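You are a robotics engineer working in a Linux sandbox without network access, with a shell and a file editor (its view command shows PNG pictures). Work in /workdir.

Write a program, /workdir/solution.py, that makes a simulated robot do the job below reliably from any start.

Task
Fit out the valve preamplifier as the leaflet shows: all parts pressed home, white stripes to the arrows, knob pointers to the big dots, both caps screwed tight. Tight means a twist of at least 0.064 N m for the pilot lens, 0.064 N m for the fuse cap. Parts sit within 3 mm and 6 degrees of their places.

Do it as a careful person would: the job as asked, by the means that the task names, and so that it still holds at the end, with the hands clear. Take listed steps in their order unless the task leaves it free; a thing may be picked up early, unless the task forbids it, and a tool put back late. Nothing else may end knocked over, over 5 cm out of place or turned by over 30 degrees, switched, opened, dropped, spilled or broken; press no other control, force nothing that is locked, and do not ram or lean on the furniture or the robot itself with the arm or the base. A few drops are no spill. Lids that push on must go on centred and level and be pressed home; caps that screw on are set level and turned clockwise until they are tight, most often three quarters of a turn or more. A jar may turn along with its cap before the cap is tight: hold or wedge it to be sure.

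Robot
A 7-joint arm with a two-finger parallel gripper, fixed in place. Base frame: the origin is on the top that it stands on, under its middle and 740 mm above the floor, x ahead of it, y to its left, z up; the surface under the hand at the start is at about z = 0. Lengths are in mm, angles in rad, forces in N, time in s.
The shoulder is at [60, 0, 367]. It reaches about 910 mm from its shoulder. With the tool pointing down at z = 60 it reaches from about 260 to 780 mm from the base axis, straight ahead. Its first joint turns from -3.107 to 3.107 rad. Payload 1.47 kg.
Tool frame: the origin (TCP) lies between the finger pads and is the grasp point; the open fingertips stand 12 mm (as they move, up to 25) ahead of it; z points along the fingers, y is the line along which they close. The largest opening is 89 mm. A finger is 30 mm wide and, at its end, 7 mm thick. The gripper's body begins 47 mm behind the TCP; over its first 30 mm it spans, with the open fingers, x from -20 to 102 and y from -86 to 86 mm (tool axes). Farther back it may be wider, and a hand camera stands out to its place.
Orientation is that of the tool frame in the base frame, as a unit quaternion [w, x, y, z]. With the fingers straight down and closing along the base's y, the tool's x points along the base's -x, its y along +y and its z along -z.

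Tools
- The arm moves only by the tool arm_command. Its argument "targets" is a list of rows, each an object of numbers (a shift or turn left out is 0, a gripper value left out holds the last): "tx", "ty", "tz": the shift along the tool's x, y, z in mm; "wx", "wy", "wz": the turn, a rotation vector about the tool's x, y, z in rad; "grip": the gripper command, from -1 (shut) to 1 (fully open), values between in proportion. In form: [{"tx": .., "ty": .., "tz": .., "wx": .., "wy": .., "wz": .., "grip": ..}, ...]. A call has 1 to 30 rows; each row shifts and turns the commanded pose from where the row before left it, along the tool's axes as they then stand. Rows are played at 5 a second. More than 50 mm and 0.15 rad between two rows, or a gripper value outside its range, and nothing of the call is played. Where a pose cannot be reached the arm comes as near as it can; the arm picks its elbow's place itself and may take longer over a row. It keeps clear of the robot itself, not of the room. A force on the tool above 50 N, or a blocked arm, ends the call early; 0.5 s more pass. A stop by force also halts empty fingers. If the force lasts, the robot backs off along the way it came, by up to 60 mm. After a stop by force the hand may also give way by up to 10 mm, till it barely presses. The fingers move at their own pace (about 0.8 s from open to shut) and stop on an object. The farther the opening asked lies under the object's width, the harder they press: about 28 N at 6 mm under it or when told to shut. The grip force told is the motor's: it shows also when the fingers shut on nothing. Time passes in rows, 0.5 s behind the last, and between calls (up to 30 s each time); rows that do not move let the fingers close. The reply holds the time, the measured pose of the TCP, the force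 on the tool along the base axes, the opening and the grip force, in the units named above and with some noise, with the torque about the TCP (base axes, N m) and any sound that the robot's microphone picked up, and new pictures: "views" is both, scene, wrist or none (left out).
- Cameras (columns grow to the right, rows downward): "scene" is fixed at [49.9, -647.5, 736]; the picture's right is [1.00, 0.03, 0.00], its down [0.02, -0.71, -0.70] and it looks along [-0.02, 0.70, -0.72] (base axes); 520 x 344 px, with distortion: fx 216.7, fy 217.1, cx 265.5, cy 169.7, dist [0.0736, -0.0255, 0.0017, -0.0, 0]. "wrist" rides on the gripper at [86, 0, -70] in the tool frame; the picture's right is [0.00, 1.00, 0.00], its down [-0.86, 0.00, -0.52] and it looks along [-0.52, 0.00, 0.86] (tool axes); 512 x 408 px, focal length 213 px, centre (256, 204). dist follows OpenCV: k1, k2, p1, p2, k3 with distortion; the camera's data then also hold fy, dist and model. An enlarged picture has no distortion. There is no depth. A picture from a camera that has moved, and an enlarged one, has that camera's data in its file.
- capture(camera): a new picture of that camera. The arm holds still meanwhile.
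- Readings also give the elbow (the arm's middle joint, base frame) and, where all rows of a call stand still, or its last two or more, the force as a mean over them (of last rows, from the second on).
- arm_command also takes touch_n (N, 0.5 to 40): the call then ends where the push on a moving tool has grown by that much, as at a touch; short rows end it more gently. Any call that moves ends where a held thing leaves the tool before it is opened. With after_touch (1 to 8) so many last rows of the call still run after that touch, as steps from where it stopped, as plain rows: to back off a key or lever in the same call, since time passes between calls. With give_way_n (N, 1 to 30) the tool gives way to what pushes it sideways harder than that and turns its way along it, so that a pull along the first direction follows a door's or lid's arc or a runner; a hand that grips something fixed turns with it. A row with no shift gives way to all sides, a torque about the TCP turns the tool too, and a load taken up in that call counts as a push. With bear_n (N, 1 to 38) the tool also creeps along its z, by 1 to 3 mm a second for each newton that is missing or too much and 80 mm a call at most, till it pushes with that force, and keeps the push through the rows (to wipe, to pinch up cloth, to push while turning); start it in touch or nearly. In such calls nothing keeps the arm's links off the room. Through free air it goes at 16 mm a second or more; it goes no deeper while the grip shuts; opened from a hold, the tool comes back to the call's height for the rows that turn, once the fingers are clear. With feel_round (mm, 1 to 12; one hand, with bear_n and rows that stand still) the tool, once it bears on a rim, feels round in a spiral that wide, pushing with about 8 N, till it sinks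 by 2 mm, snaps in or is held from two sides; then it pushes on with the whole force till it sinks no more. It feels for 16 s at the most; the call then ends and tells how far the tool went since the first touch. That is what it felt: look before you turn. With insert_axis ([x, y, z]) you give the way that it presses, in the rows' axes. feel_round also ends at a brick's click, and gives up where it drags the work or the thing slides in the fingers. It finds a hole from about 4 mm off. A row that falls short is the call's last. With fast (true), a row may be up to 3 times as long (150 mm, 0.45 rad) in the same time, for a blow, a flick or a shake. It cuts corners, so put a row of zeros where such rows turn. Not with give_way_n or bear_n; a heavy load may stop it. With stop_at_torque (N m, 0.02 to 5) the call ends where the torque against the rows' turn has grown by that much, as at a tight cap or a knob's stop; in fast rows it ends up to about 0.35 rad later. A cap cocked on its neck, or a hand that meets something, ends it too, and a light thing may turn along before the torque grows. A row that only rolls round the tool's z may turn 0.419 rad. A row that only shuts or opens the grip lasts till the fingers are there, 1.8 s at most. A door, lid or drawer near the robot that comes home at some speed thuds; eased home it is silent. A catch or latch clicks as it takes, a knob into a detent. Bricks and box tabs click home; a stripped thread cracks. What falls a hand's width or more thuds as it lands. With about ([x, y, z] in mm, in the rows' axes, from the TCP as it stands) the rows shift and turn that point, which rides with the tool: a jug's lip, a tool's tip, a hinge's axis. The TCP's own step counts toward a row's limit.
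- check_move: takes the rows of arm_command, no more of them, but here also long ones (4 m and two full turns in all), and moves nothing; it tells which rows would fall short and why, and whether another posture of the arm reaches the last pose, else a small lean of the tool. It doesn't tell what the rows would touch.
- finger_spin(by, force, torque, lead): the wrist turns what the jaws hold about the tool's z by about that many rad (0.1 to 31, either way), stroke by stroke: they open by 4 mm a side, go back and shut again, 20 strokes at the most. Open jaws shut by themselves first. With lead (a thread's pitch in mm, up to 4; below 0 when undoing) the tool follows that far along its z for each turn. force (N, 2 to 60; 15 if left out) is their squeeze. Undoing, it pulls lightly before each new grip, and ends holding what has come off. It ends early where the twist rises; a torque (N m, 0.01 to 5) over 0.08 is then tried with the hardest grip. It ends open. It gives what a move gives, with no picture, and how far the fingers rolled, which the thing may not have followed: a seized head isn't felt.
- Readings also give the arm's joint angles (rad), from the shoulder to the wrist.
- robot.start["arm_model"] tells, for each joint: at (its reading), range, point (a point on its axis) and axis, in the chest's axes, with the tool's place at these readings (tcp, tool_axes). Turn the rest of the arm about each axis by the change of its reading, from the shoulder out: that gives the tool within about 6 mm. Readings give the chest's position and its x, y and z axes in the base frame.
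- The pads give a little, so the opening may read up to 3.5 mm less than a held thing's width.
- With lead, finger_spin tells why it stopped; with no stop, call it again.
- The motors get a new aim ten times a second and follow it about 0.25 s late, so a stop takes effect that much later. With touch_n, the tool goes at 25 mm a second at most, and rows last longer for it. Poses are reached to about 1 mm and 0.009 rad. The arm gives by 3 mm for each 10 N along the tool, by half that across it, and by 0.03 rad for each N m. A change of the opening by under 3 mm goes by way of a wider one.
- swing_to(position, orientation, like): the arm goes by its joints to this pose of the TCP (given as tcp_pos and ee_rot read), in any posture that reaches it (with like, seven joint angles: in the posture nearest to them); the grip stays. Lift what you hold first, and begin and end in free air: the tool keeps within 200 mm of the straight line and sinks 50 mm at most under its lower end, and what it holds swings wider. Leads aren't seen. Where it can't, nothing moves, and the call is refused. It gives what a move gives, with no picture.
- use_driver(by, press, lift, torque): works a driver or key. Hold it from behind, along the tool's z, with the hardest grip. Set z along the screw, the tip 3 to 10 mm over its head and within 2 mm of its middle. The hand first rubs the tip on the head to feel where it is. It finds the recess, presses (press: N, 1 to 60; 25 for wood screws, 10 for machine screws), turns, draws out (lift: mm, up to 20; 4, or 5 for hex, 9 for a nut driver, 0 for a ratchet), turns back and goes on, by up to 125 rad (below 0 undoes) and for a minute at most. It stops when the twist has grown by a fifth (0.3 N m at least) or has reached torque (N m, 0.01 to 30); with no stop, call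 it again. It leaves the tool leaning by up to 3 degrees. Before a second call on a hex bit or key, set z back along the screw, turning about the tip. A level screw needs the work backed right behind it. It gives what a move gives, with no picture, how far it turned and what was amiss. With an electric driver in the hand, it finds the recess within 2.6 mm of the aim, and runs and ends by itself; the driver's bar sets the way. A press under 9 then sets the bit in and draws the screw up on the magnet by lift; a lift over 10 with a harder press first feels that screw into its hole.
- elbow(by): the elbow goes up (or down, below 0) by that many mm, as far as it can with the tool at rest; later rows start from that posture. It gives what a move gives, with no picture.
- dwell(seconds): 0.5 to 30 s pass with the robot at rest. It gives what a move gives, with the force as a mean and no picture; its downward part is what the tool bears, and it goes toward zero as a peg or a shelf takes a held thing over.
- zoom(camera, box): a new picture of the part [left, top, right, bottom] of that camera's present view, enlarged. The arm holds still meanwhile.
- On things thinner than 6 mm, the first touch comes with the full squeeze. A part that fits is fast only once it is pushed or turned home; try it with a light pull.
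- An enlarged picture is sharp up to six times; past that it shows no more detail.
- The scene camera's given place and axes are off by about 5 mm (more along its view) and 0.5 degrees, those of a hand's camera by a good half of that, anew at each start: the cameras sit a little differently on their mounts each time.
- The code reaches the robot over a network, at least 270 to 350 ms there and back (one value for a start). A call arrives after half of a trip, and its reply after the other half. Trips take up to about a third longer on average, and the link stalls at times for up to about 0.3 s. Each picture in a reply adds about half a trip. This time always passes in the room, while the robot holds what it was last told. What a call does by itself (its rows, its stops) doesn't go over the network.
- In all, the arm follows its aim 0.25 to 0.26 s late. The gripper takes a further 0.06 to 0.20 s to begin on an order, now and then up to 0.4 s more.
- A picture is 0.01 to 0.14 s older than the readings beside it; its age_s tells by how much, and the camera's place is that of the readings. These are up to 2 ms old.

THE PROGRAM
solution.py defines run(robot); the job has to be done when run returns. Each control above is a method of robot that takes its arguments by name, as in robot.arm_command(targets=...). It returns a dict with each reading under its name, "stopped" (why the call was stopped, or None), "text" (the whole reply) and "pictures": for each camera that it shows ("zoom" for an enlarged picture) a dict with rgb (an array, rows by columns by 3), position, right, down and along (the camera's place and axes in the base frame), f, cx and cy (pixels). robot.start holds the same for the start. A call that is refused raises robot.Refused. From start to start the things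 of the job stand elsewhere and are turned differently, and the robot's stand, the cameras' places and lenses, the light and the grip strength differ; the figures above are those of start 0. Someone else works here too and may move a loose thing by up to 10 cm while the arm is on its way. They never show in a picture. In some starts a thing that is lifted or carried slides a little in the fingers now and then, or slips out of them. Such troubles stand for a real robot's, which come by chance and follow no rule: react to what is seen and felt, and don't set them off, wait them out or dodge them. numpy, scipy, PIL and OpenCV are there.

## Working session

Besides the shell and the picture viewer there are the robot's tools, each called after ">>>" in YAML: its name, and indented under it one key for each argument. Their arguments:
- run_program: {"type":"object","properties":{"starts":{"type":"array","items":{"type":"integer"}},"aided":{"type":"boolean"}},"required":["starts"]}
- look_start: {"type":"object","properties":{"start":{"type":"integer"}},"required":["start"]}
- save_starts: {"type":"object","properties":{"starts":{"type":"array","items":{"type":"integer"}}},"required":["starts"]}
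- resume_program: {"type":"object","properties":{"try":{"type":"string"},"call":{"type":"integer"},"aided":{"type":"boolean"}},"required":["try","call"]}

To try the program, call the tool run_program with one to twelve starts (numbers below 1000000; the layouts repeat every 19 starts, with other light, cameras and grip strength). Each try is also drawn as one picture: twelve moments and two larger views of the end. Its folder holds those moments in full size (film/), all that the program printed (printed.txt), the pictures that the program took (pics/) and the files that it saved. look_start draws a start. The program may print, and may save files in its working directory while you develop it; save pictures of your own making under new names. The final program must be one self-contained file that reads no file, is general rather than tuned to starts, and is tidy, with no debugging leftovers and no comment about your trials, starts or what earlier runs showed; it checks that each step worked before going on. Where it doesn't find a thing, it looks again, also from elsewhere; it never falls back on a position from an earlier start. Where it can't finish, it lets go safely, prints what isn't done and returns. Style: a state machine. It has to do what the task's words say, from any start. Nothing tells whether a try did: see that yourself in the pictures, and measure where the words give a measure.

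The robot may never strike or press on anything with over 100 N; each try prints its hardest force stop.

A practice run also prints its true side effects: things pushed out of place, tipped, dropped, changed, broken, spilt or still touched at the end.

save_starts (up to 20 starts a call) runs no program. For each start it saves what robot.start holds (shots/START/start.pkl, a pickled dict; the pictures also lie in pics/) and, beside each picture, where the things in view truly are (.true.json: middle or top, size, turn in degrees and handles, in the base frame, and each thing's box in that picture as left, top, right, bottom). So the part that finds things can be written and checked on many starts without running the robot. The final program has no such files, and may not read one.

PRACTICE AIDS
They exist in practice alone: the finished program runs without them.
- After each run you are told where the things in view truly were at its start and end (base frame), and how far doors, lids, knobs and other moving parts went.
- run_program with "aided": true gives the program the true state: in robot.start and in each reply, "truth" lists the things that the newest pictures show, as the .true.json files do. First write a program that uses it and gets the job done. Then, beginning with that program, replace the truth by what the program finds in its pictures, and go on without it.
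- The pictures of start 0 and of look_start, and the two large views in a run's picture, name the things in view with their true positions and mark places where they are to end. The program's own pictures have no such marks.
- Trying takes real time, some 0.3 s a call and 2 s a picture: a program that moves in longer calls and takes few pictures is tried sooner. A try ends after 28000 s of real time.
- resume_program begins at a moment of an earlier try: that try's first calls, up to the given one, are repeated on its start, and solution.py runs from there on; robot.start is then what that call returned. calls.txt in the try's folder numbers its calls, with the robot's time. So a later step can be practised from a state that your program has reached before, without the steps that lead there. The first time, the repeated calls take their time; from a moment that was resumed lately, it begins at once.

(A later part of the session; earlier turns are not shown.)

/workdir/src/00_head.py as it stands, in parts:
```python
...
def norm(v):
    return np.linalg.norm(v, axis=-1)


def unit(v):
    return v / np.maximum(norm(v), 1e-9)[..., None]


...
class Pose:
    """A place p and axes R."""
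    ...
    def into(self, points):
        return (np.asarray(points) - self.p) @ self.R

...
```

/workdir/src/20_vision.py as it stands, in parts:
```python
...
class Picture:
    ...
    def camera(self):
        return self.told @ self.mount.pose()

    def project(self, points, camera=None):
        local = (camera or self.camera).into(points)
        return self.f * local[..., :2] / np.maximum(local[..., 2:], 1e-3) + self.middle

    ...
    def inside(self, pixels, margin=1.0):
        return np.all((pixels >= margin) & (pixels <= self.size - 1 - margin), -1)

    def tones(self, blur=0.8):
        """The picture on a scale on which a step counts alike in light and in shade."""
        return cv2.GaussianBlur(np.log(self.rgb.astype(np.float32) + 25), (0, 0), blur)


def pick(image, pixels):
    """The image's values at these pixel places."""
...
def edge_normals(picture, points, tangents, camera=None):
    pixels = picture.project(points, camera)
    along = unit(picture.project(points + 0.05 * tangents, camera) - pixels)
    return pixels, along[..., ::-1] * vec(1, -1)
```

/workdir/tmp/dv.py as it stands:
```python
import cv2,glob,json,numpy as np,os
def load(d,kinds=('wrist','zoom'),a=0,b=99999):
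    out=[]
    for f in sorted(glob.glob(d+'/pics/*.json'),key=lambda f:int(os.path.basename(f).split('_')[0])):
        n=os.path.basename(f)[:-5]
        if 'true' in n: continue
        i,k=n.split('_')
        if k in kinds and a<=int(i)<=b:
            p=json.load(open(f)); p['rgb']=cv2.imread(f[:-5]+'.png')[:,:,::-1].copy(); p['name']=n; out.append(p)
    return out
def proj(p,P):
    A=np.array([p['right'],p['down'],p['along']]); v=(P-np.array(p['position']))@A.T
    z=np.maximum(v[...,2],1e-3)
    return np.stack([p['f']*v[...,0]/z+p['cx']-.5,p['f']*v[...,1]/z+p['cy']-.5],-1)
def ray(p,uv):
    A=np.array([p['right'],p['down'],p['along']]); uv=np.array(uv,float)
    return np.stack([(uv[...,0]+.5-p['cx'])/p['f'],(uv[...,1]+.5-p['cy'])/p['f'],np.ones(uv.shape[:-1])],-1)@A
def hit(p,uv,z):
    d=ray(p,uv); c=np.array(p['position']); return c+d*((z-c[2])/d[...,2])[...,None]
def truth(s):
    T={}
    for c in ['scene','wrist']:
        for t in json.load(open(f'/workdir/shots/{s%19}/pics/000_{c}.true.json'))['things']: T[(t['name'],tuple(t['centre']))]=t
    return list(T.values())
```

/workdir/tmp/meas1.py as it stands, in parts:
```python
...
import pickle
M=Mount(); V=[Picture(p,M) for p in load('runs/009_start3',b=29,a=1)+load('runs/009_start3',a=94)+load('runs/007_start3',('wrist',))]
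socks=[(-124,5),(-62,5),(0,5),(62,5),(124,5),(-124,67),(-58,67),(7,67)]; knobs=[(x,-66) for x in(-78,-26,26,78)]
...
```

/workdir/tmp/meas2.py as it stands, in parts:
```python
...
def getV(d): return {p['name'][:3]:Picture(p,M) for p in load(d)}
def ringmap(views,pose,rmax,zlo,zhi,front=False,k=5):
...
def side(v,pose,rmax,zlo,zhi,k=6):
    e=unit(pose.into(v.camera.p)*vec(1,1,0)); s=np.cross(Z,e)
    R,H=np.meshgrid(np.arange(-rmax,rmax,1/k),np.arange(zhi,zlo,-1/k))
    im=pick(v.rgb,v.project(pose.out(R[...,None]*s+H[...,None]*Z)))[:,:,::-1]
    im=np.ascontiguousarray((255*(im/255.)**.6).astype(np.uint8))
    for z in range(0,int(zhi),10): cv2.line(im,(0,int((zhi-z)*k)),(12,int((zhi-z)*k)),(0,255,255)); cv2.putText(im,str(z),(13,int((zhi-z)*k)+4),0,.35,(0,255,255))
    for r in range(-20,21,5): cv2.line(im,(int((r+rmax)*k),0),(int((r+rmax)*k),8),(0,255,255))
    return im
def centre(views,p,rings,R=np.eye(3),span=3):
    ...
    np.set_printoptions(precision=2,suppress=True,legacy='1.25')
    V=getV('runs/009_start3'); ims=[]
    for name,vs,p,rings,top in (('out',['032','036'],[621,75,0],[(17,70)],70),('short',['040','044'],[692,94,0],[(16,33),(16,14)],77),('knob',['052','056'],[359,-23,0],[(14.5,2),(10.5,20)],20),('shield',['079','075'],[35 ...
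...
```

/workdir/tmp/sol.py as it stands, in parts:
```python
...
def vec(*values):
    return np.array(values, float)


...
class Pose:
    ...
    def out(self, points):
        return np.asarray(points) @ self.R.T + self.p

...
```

View /workdir/tmp/a.png

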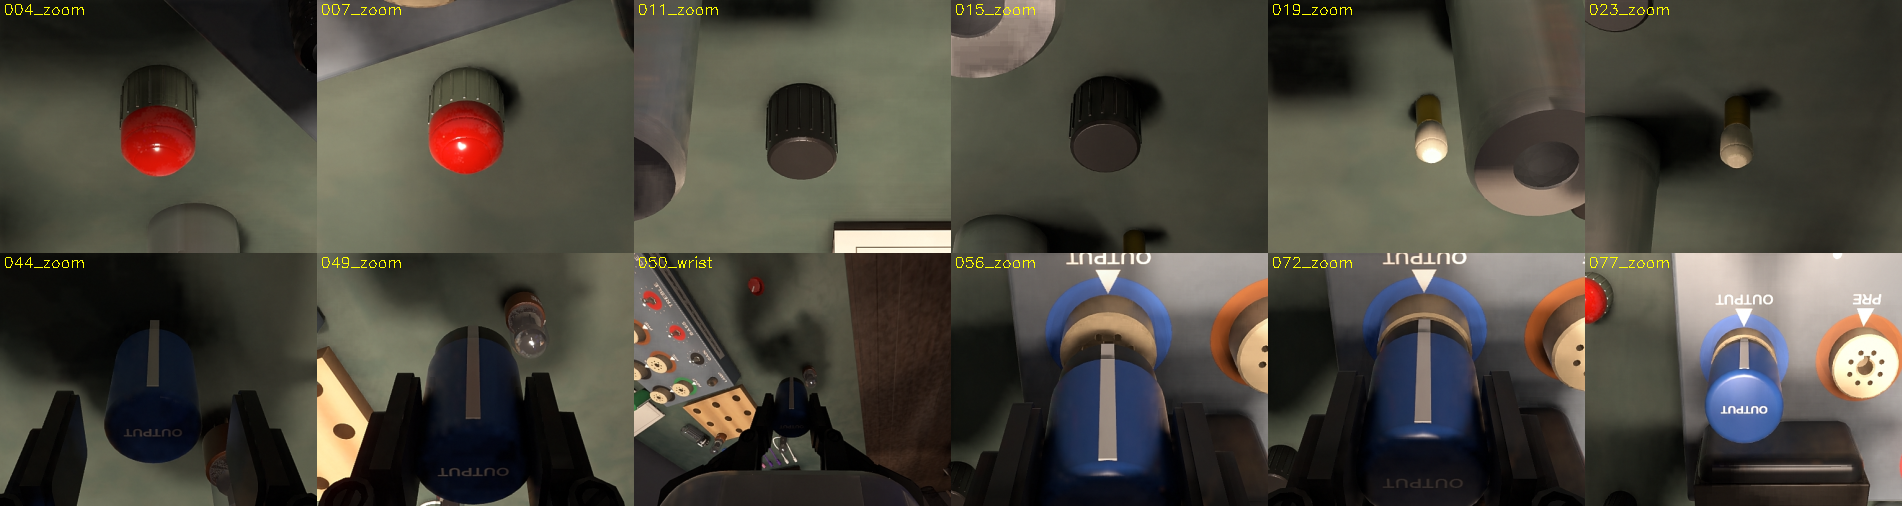

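```bash
cd /workdir
cat > tmp/meas3.py <<'E'
from meas2 import *
np.set_printoptions(precision=2,suppress=True,legacy='1.25')
V=getV('runs/010_start3'); ims=[]
for name,vs,p,rings,top in (('lens',['004','007'],[265,-160,0],[(12.5,0),(12,17)],32),('cap',['011','015'],[263,-310,0],[(10.5,24),(11.5,0)],24),('bulb',['019','023'],[200,-288,0],[(4.6,0),(4.6,14),(5,23)],28)):
    vs=[V[i] for i in vs]; p=centre(vs,p,rings,span=4); pose=Pose(p); print(name,p)
    print(' front',ringmap(vs,pose,16,-2,top+4,True))
    ims.append(side(vs[0],pose,16,-12,45,9))
ims=np.hstack(ims)
W=getV('runs/007_start3'); 
def ortho(v,z,x0,x1,y0,y1,k):
    Xs,Ys=np.meshgrid(np.arange(x0,x1,1/k),np.arange(y0,y1,1/k),indexing='ij'); u=v.project(np.stack([Xs,Ys,Xs*0+z],-1)); return pick(v.rgb,u)[:,:,::-1].astype(float),v.inside(u)&(u[...,1]<240)
o=[]
for z in (40,60):
    a=0;n=0
    for v in W.values():
        if v.f>220 : continue
        i,m=ortho(v,z,-200,200,-200,300,1.2825); a=a+i*m[...,None]; n=n+m
    a=np.ascontiguousarray((255*(a/np.maximum(n,1)[...,None]/255)**.6).astype(np.uint8))
    for x in range(-200,200,50): cv2.line(a,(0,int((x+200)*1.2825)),(15,int((x+200)*1.2825)),(0,255,255)); cv2.putText(a,str(x),(16,int((x+200)*1.2825)+4),0,.4,(0,255,255))
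    for y in range(-200,300,50): cv2.line(a,(int((y+200)*1.2825),0),(int((y+200)*1.2825),15),(0,255,255)); cv2.putText(a,str(y),(int((y+200)*1.2825)-8,26),0,.4,(0,255,255))
    o.append(a[:513])
cv2.imwrite('tmp/a.png',np.hstack([ims]+o))
E
cd tmp; PYTHONPATH=. python3 - <<'E'
import os; os.chdir('/workdir'); exec(open('tmp/meas3.py').read())
E
```

```text
Traceback (most recent call last):
  File "<stdin>", line 1, in <module>
  File "<string>", line 1, in <module>
  File "/workdir/tmp/meas2.py", line 2, in <module>
    from dv import load
  File "/workdir/tmp/dv.py", line 1, in <module>
    import cv2,glob,json,numpy as np,os
ModuleNotFoundError: No module named 'cv2'
```

View /workdir/tmp/a.png

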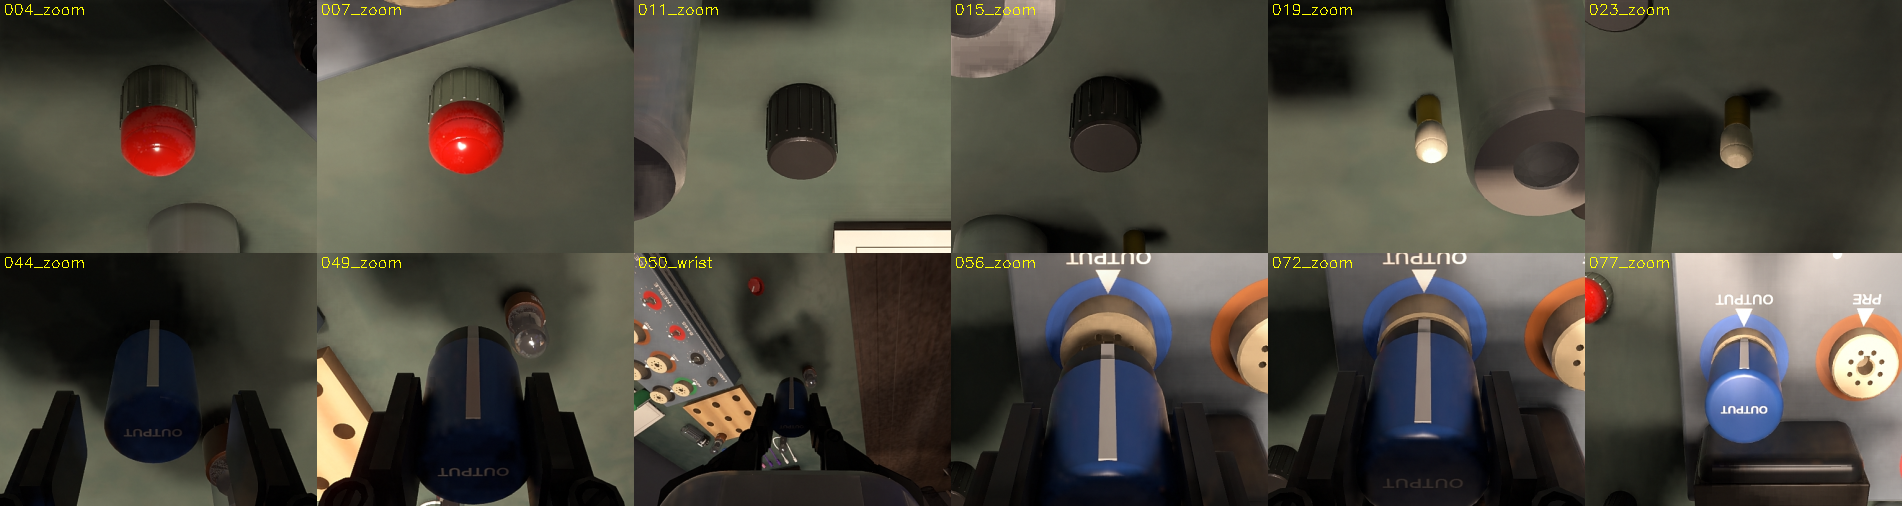

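```bash
cd /workdir; python3 tmp/meas3.py
```

```text
lens [ 266.11 -158.96    0.  ]
 front [(12.6, -0.0, 0.41), (1.0, 24.0, 0.35), (12.2, 17.6, 0.35), (14.0, 2.2, 0.34), (10.0, 15.6, 0.33), (4.4, 27.0, 0.31), (2.0, 24.4, 0.31), (11.2, 25.6, 0.3)]
cap [ 265.67 -311.7     0.  ]
 front [(11.6, 0.2, 0.38), (1.8, 15.0, 0.33), (10.4, 24.0, 0.33), (9.4, 22.4, 0.3), (6.2, 18.4, 0.29), (11.2, 22.8, 0.29), (8.2, 20.2, 0.26), (6.4, 20.6, 0.24)]
bulb [ 200.96 -287.56    0.  ]
 front [(2.0, 13.8, 0.33), (3.0, 15.0, 0.32), (4.4, 0.6, 0.31), (5.4, 17.2, 0.25), (3.8, 12.6, 0.25), (4.6, 18.8, 0.24), (5.0, 25.2, 0.24), (5.2, 26.0, 0.23)]
```

View /workdir/tmp/a.png

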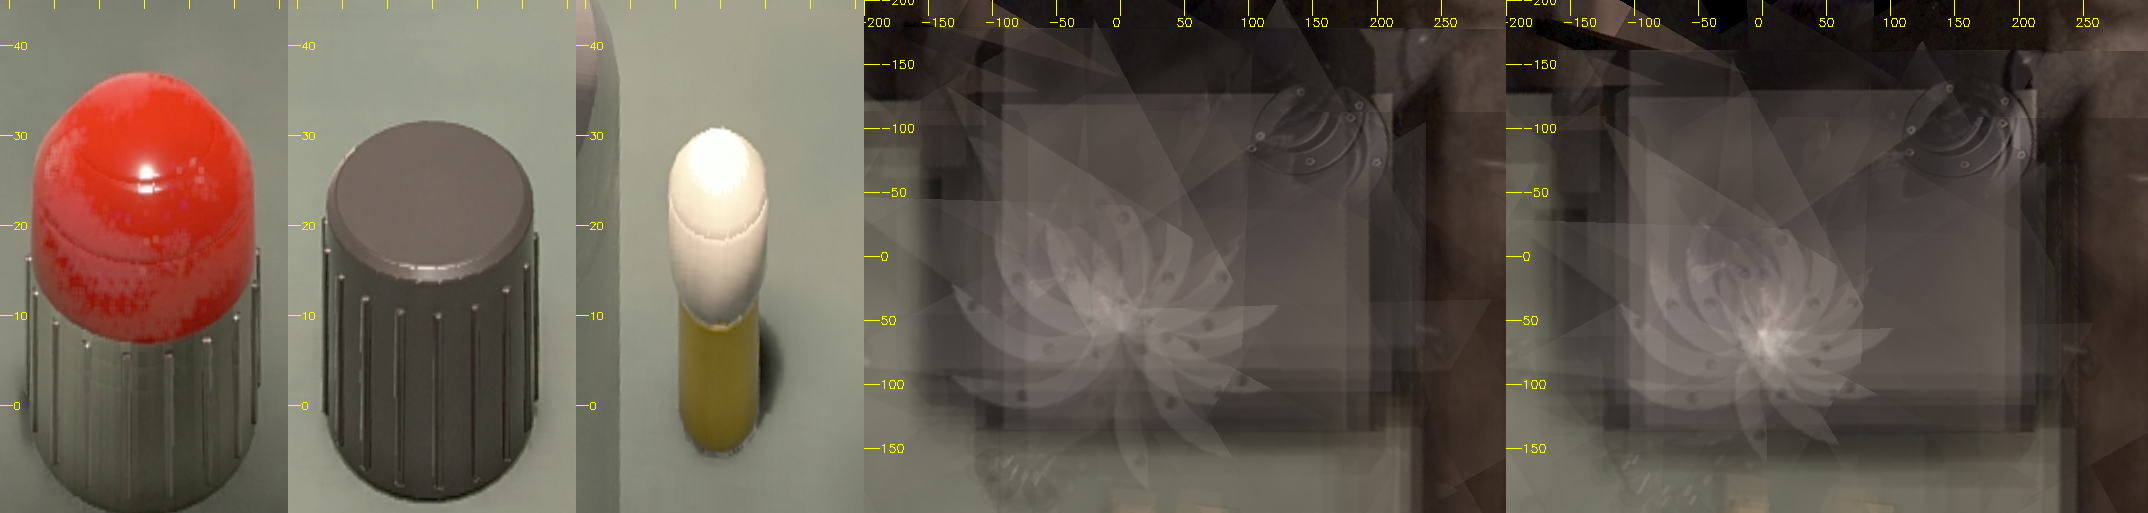

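```bash
cd /workdir
cat > tmp/meas4.py <<'E'
from meas2 import *
from scipy.optimize import minimize
np.set_printoptions(precision=1,suppress=True,legacy='1.25')
W=[v for v in getV('runs/007_start3').values()]; TN=[v.tones(1.0) for v in W]
def sc(a,b,W=W,TN=TN,n=30):
    t=np.linspace(0,1,n)[:,None]; P=a+(b-a)*t; T=unit(b-a)+0*P; s=0
    for v,tn in zip(W,TN):
        u,nn=edge_normals(v,P,T); ok=v.inside(u)&((u[:,1]<235)|(v.f>220))&(v.camera.into(P)[:,2]>50)
        s+=np.sum(np.minimum(norm(pick(tn,u+nn)-pick(tn,u-nn)),.4)*ok)
    return s
def scan(name,f,A,B):
    r=sorted([(sc(*f(a,b)),a,b) for a in A for b in B],reverse=True); out=[]
    for s,a,b in r:
        if all(abs(a-o[1])+abs(b-o[2])>14 for o in out): out.append((round(s),a,b))
        if len(out)==3: break
    print(name,out)
H=range(0,130,4)
scan('front',lambda a,h:(vec(a,-100,h),vec(a,180,h)),range(100,170,2),H)
scan('right',lambda a,h:(vec(-100,a,h),vec(100,a,h)),range(-170,-70,2),H)
scan('left',lambda a,h:(vec(-50,a,h),vec(100,a,h)),range(170,260,2),H)
scan('back',lambda a,h:(vec(a,-80,h),vec(a,100,h)),range(-170,-90,2),H)
scan('leaf foot',lambda a,h:(vec(330,a,h),vec(650,a,h)),range(-420,-340,2),range(0,20,2))
scan('leaf top',lambda a,h:(vec(330,a,h),vec(650,a,h)),range(-640,-480,2),range(230,290,2))
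scan('table back',lambda a,h:(vec(-50,a,h),vec(250,a,h)),range(-700,-480,2),[0])
scan('table front',lambda a,h:(vec(250,a,h),vec(650,a,h)),range(100,300,2),[0])
scan('table end',lambda a,h:(vec(a,-500,h),vec(a,-200,h)),range(-300,0,2),[0])
V=getV('runs/009_start3')
def ortho(v,z,x0,x1,y0,y1,k):
    Xs,Ys=np.meshgrid(np.arange(x0,x1,1/k),np.arange(y0,y1,1/k),indexing='ij'); u=v.project(np.stack([Xs,Ys,Xs*0+z],-1)); return pick(v.rgb,u)[:,:,::-1].astype(float)
def grid(a,x0,x1,y0,y1,k,st):
    a=np.ascontiguousarray(a.astype(np.uint8))
    for x in range(x0,x1,st): cv2.line(a,(0,int((x-x0)*k)),(999,int((x-x0)*k)),(255,255,0)); cv2.putText(a,str(x),(2,int((x-x0)*k)-2),0,.4,(0,255,255))
    for y in range(y0,y1,st): cv2.line(a,(int((y-y0)*k),0),(int((y-y0)*k),999),(255,255,0)); cv2.putText(a,str(y),(int((y-y0)*k)+2,12),0,.4,(0,255,255))
    return a
a=grid((ortho(V['083'],20,650,890,-300,-60,2.5)+ortho(V['087'],20,650,890,-300,-60,2.5))/2,650,890,-300,-60,2.5,40)
b=grid((ortho(V['060'],12,190,310,-30,90,5)+ortho(V['064'],12,190,310,-30,90,5))/1.5,190,310,-30,90,5,20)
cv2.imwrite('tmp/a.png',np.hstack([a,b]))
E
python3 tmp/meas4.py
```

```text
front [(107, 132, 4), (104, 138, 104), (101, 136, 16)]
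right [(70, -142, 8), (66, -130, 104), (62, -148, 20)]
left [(47, 216, 100), (45, 216, 0), (41, 188, 20)]
back [(25, -120, 8), (25, -124, 24), (20, -128, 36)]
leaf foot [(49, -382, 10), (30, -390, 0), (22, -390, 18)]
leaf top [(5, -558, 236), (4, -546, 250), (3, -534, 266)]
table back [(29, -588, 0), (8, -502, 0), (8, -604, 0)]
table front [(56, 214, 0), (12, 250, 0), (8, 268, 0)]
table end [(36, -108, 0), (6, -196, 0), (5, -42, 0)]
```

View /workdir/tmp/a.png

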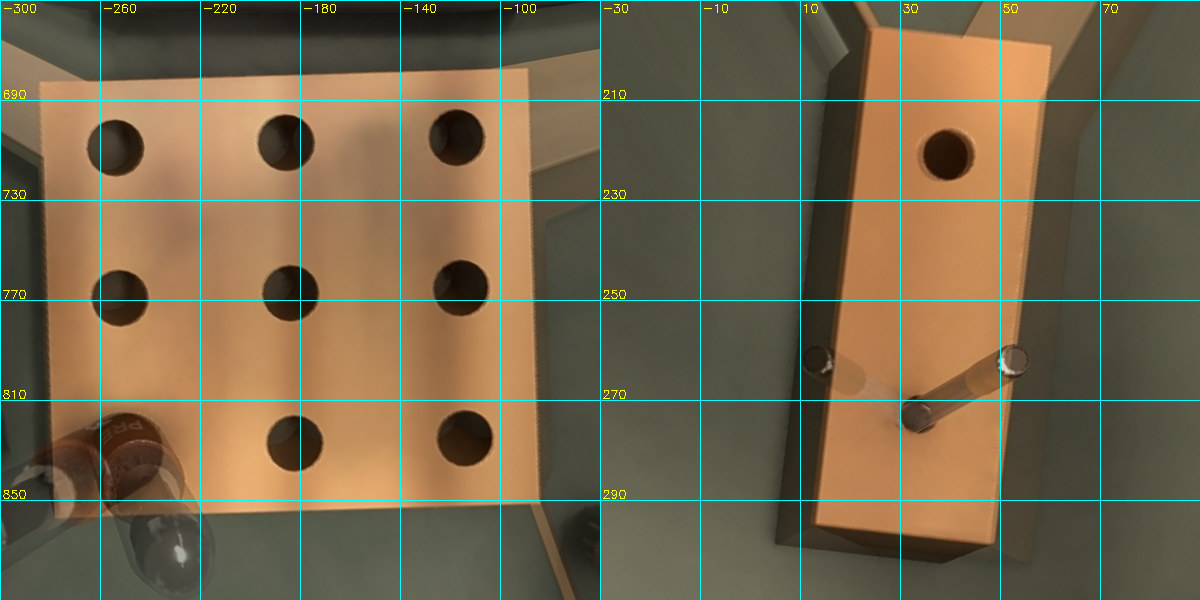

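```bash
cd /workdir && ls && ls tmp src runs && cat src/00_head.py src/20_vision.py
```

```text
pics
runs
shots
solution.py
src
start0
tmp
runs:
002_start2
003_start2
004_start2
005_start21
005_start3
006_start3
007_start0
007_start3
007_start6
008_start1
008_start10
008_start2
008_start4
008_start5
008_start7
008_start8
008_start9
009_start3
010_start3

src:
00_head.py
20_vision.py

tmp:
a.png
build.sh
dv.py
e1.py
explib.py
m.py
meas1.py
meas2.py
meas3.py
meas4.py
mk.sh
mount3.pk
o2.py
ortho.py
scene0.png
scene1.png
sheet.py
sol.py
wrist0.png
wrist1.png
"""Fits out the valve preamplifier in the order of its leaflet.

Lengths are in mm, angles in rad, forces in N; places are in the base frame
unless a name says otherwise.
"""
from dataclasses import dataclass, field
from enum import Enum, auto
from itertools import product

import cv2
import numpy as np
from scipy import ndimage
from scipy.spatial.transform import Rotation

cv2.setNumThreads(1)

# ------------------------------------------------------------------ geometry

X, Y, Z = np.eye(3)
DEG = np.pi / 180


def vec(*values):
    return np.array(values, float)


def norm(v):
    return np.linalg.norm(v, axis=-1)


def unit(v):
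    return v / np.maximum(norm(v), 1e-9)[..., None]


def wrap(angle):
    return (angle + np.pi) % (2 * np.pi) - np.pi


def turn(rotvec):
    return Rotation.from_rotvec(rotvec).as_matrix()


def rotvec_of(matrix):
    return Rotation.from_matrix(matrix).as_rotvec()


def heading_of(v):
    return np.arctan2(v[..., 1], v[..., 0])


def level(heading):
    """The level unit vector with this heading."""
    return np.stack([np.cos(heading), np.sin(heading), 0 * heading], -1)


def angle_between(a, b):
    return np.arccos(np.clip(np.sum(unit(a) * unit(b), -1), -1, 1))


def axes_from(z, x):
    """Axes whose z is given and whose x is as near as can be to the one given."""
    z = unit(z)
    x = x - z * (x @ z)
    x = unit(x if norm(x) > 1e-6 else np.cross(z, Y if abs(z[1]) < 0.9 else X))
    return np.column_stack([x, np.cross(z, x), z])


class Pose:
    """A place p and axes R."""

    def __init__(self, p=(0, 0, 0), R=None):
        self.p = np.array(p, float)
        self.R = np.eye(3) if R is None else np.array(R, float)

    def __matmul__(self, other):
        return Pose(self.p + self.R @ other.p, self.R @ other.R)

    def inverse(self):
        return Pose(-self.R.T @ self.p, self.R.T)

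    def out(self, points):
        return np.asarray(points) @ self.R.T + self.p

    def into(self, points):
        return (np.asarray(points) - self.p) @ self.R

    def shifted(self, by):
        return Pose(self.p + by, self.R)

    def nudged(self, step):
        """Shifted by step[:3] and turned in place by the rotation vector step[3:]."""
        return Pose(self.p + step[:3], turn(step[3:]) @ self.R)

    def blend(self, other, share):
        return self.nudged(share * np.r_[other.p - self.p, rotvec_of(other.R @ self.R.T)])

    def gap(self, other):
        return norm(other.p - self.p), norm(rotvec_of(other.R @ self.R.T))


def upright(p, heading=0.0):
    return Pose(p, turn(Z * heading))


# -------------------------------------------------------------------- vision

class Mount:
    """How the wrist camera really sits, against how it is said to sit."""

    def __init__(self):
        self.error = np.zeros(6)

    def pose(self, error=None):
        error = self.error if error is None else error
        return Pose(error[:3], turn(error[3:]))


class Picture:
    """One picture of the wrist camera."""

    def __init__(self, data, mount):
        self.rgb = np.ascontiguousarray(data["rgb"])
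        self.mount = mount
        axes = np.column_stack([data["right"], data["down"], data["along"]])
        self.told = Pose(data["position"], Rotation.from_matrix(axes).as_matrix())
        self.f = float(data["f"])
        self.middle = vec(data["cx"], data["cy"]) - 0.5
        self.size = vec(*self.rgb.shape[1::-1])

    @property
    def camera(self):
        return self.told @ self.mount.pose()

    def project(self, points, camera=None):
        local = (camera or self.camera).into(points)
        return self.f * local[..., :2] / np.maximum(local[..., 2:], 1e-3) + self.middle

    def rays(self, pixels):
        flat = (np.asarray(pixels, float) - self.middle) / self.f
        return np.concatenate([flat, np.ones(flat.shape[:-1] + (1,))], -1) @ self.camera.R.T

    def at_height(self, pixels, z):
        rays, eye = self.rays(pixels), self.camera.p
        return eye + rays * ((z - eye[2]) / np.minimum(rays[..., 2], -1e-3))[..., None]

    def scale(self, points):
        """Pixels to the mm at these points."""
        return self.f / np.maximum(self.camera.into(points)[..., 2], 1.0)

    def inside(self, pixels, margin=1.0):
        return np.all((pixels >= margin) & (pixels <= self.size - 1 - margin), -1)

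    def tones(self, blur=0.8):
        """The picture on a scale on which a step counts alike in light and in shade."""
        return cv2.GaussianBlur(np.log(self.rgb.astype(np.float32) + 25), (0, 0), blur)


def pick(image, pixels):
    """The image's values at these pixel places."""
    flat = np.clip(pixels.reshape(-1, 2), -9, 30000).astype(np.float32)
    count = len(flat)
    flat = np.concatenate([flat, np.zeros((1024 - count % 1024, 2), np.float32)]).reshape(-1, 1024, 2)
    values = cv2.remap(image, flat, None, cv2.INTER_LINEAR, borderMode=cv2.BORDER_REPLICATE)
    return values.reshape((-1,) + image.shape[2:])[:count].reshape(pixels.shape[:-1] + image.shape[2:])


def nearest_edges(tones, pixels, normals, reach):
    """How far along its normal each pixel place is from a strong edge, and that edge's strength."""
    steps = np.arange(-np.ceil(reach) - 1, np.ceil(reach) + 1.01, 0.5)
    along = normals[:, ::-1] * vec(-1, 1)
    line = pixels[:, None] + steps[None, :, None] * normals[:, None]
    profile = sum(pick(tones, line + k * along[:, None]) for k in (-1.5, 0, 1.5)) / 3
    slope = norm(profile[:, 2:] - profile[:, :-2])
    steps = steps[1:-1]
    before, here, after = slope[:, :-2], slope[:, 1:-1], slope[:, 2:]
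    peaks = np.where((here >= before) & (here > after), here, 0)
    best = np.argmax(np.sqrt(peaks) * np.exp(-0.5 * (steps[1:-1] / reach) ** 2), 1)
    rows = np.arange(len(pixels))
    a, b, c = before[rows, best], here[rows, best], after[rows, best]
    offsets = steps[1:-1][best] + 0.25 * np.clip((a - c) / np.minimum(a - 2 * b + c, -1e-6), -1, 1)
    return offsets, peaks[rows, best]


def edge_normals(picture, points, tangents, camera=None):
    pixels = picture.project(points, camera)
    along = unit(picture.project(points + 0.05 * tangents, camera) - pixels)
    return pixels, along[..., ::-1] * vec(1, -1)
```

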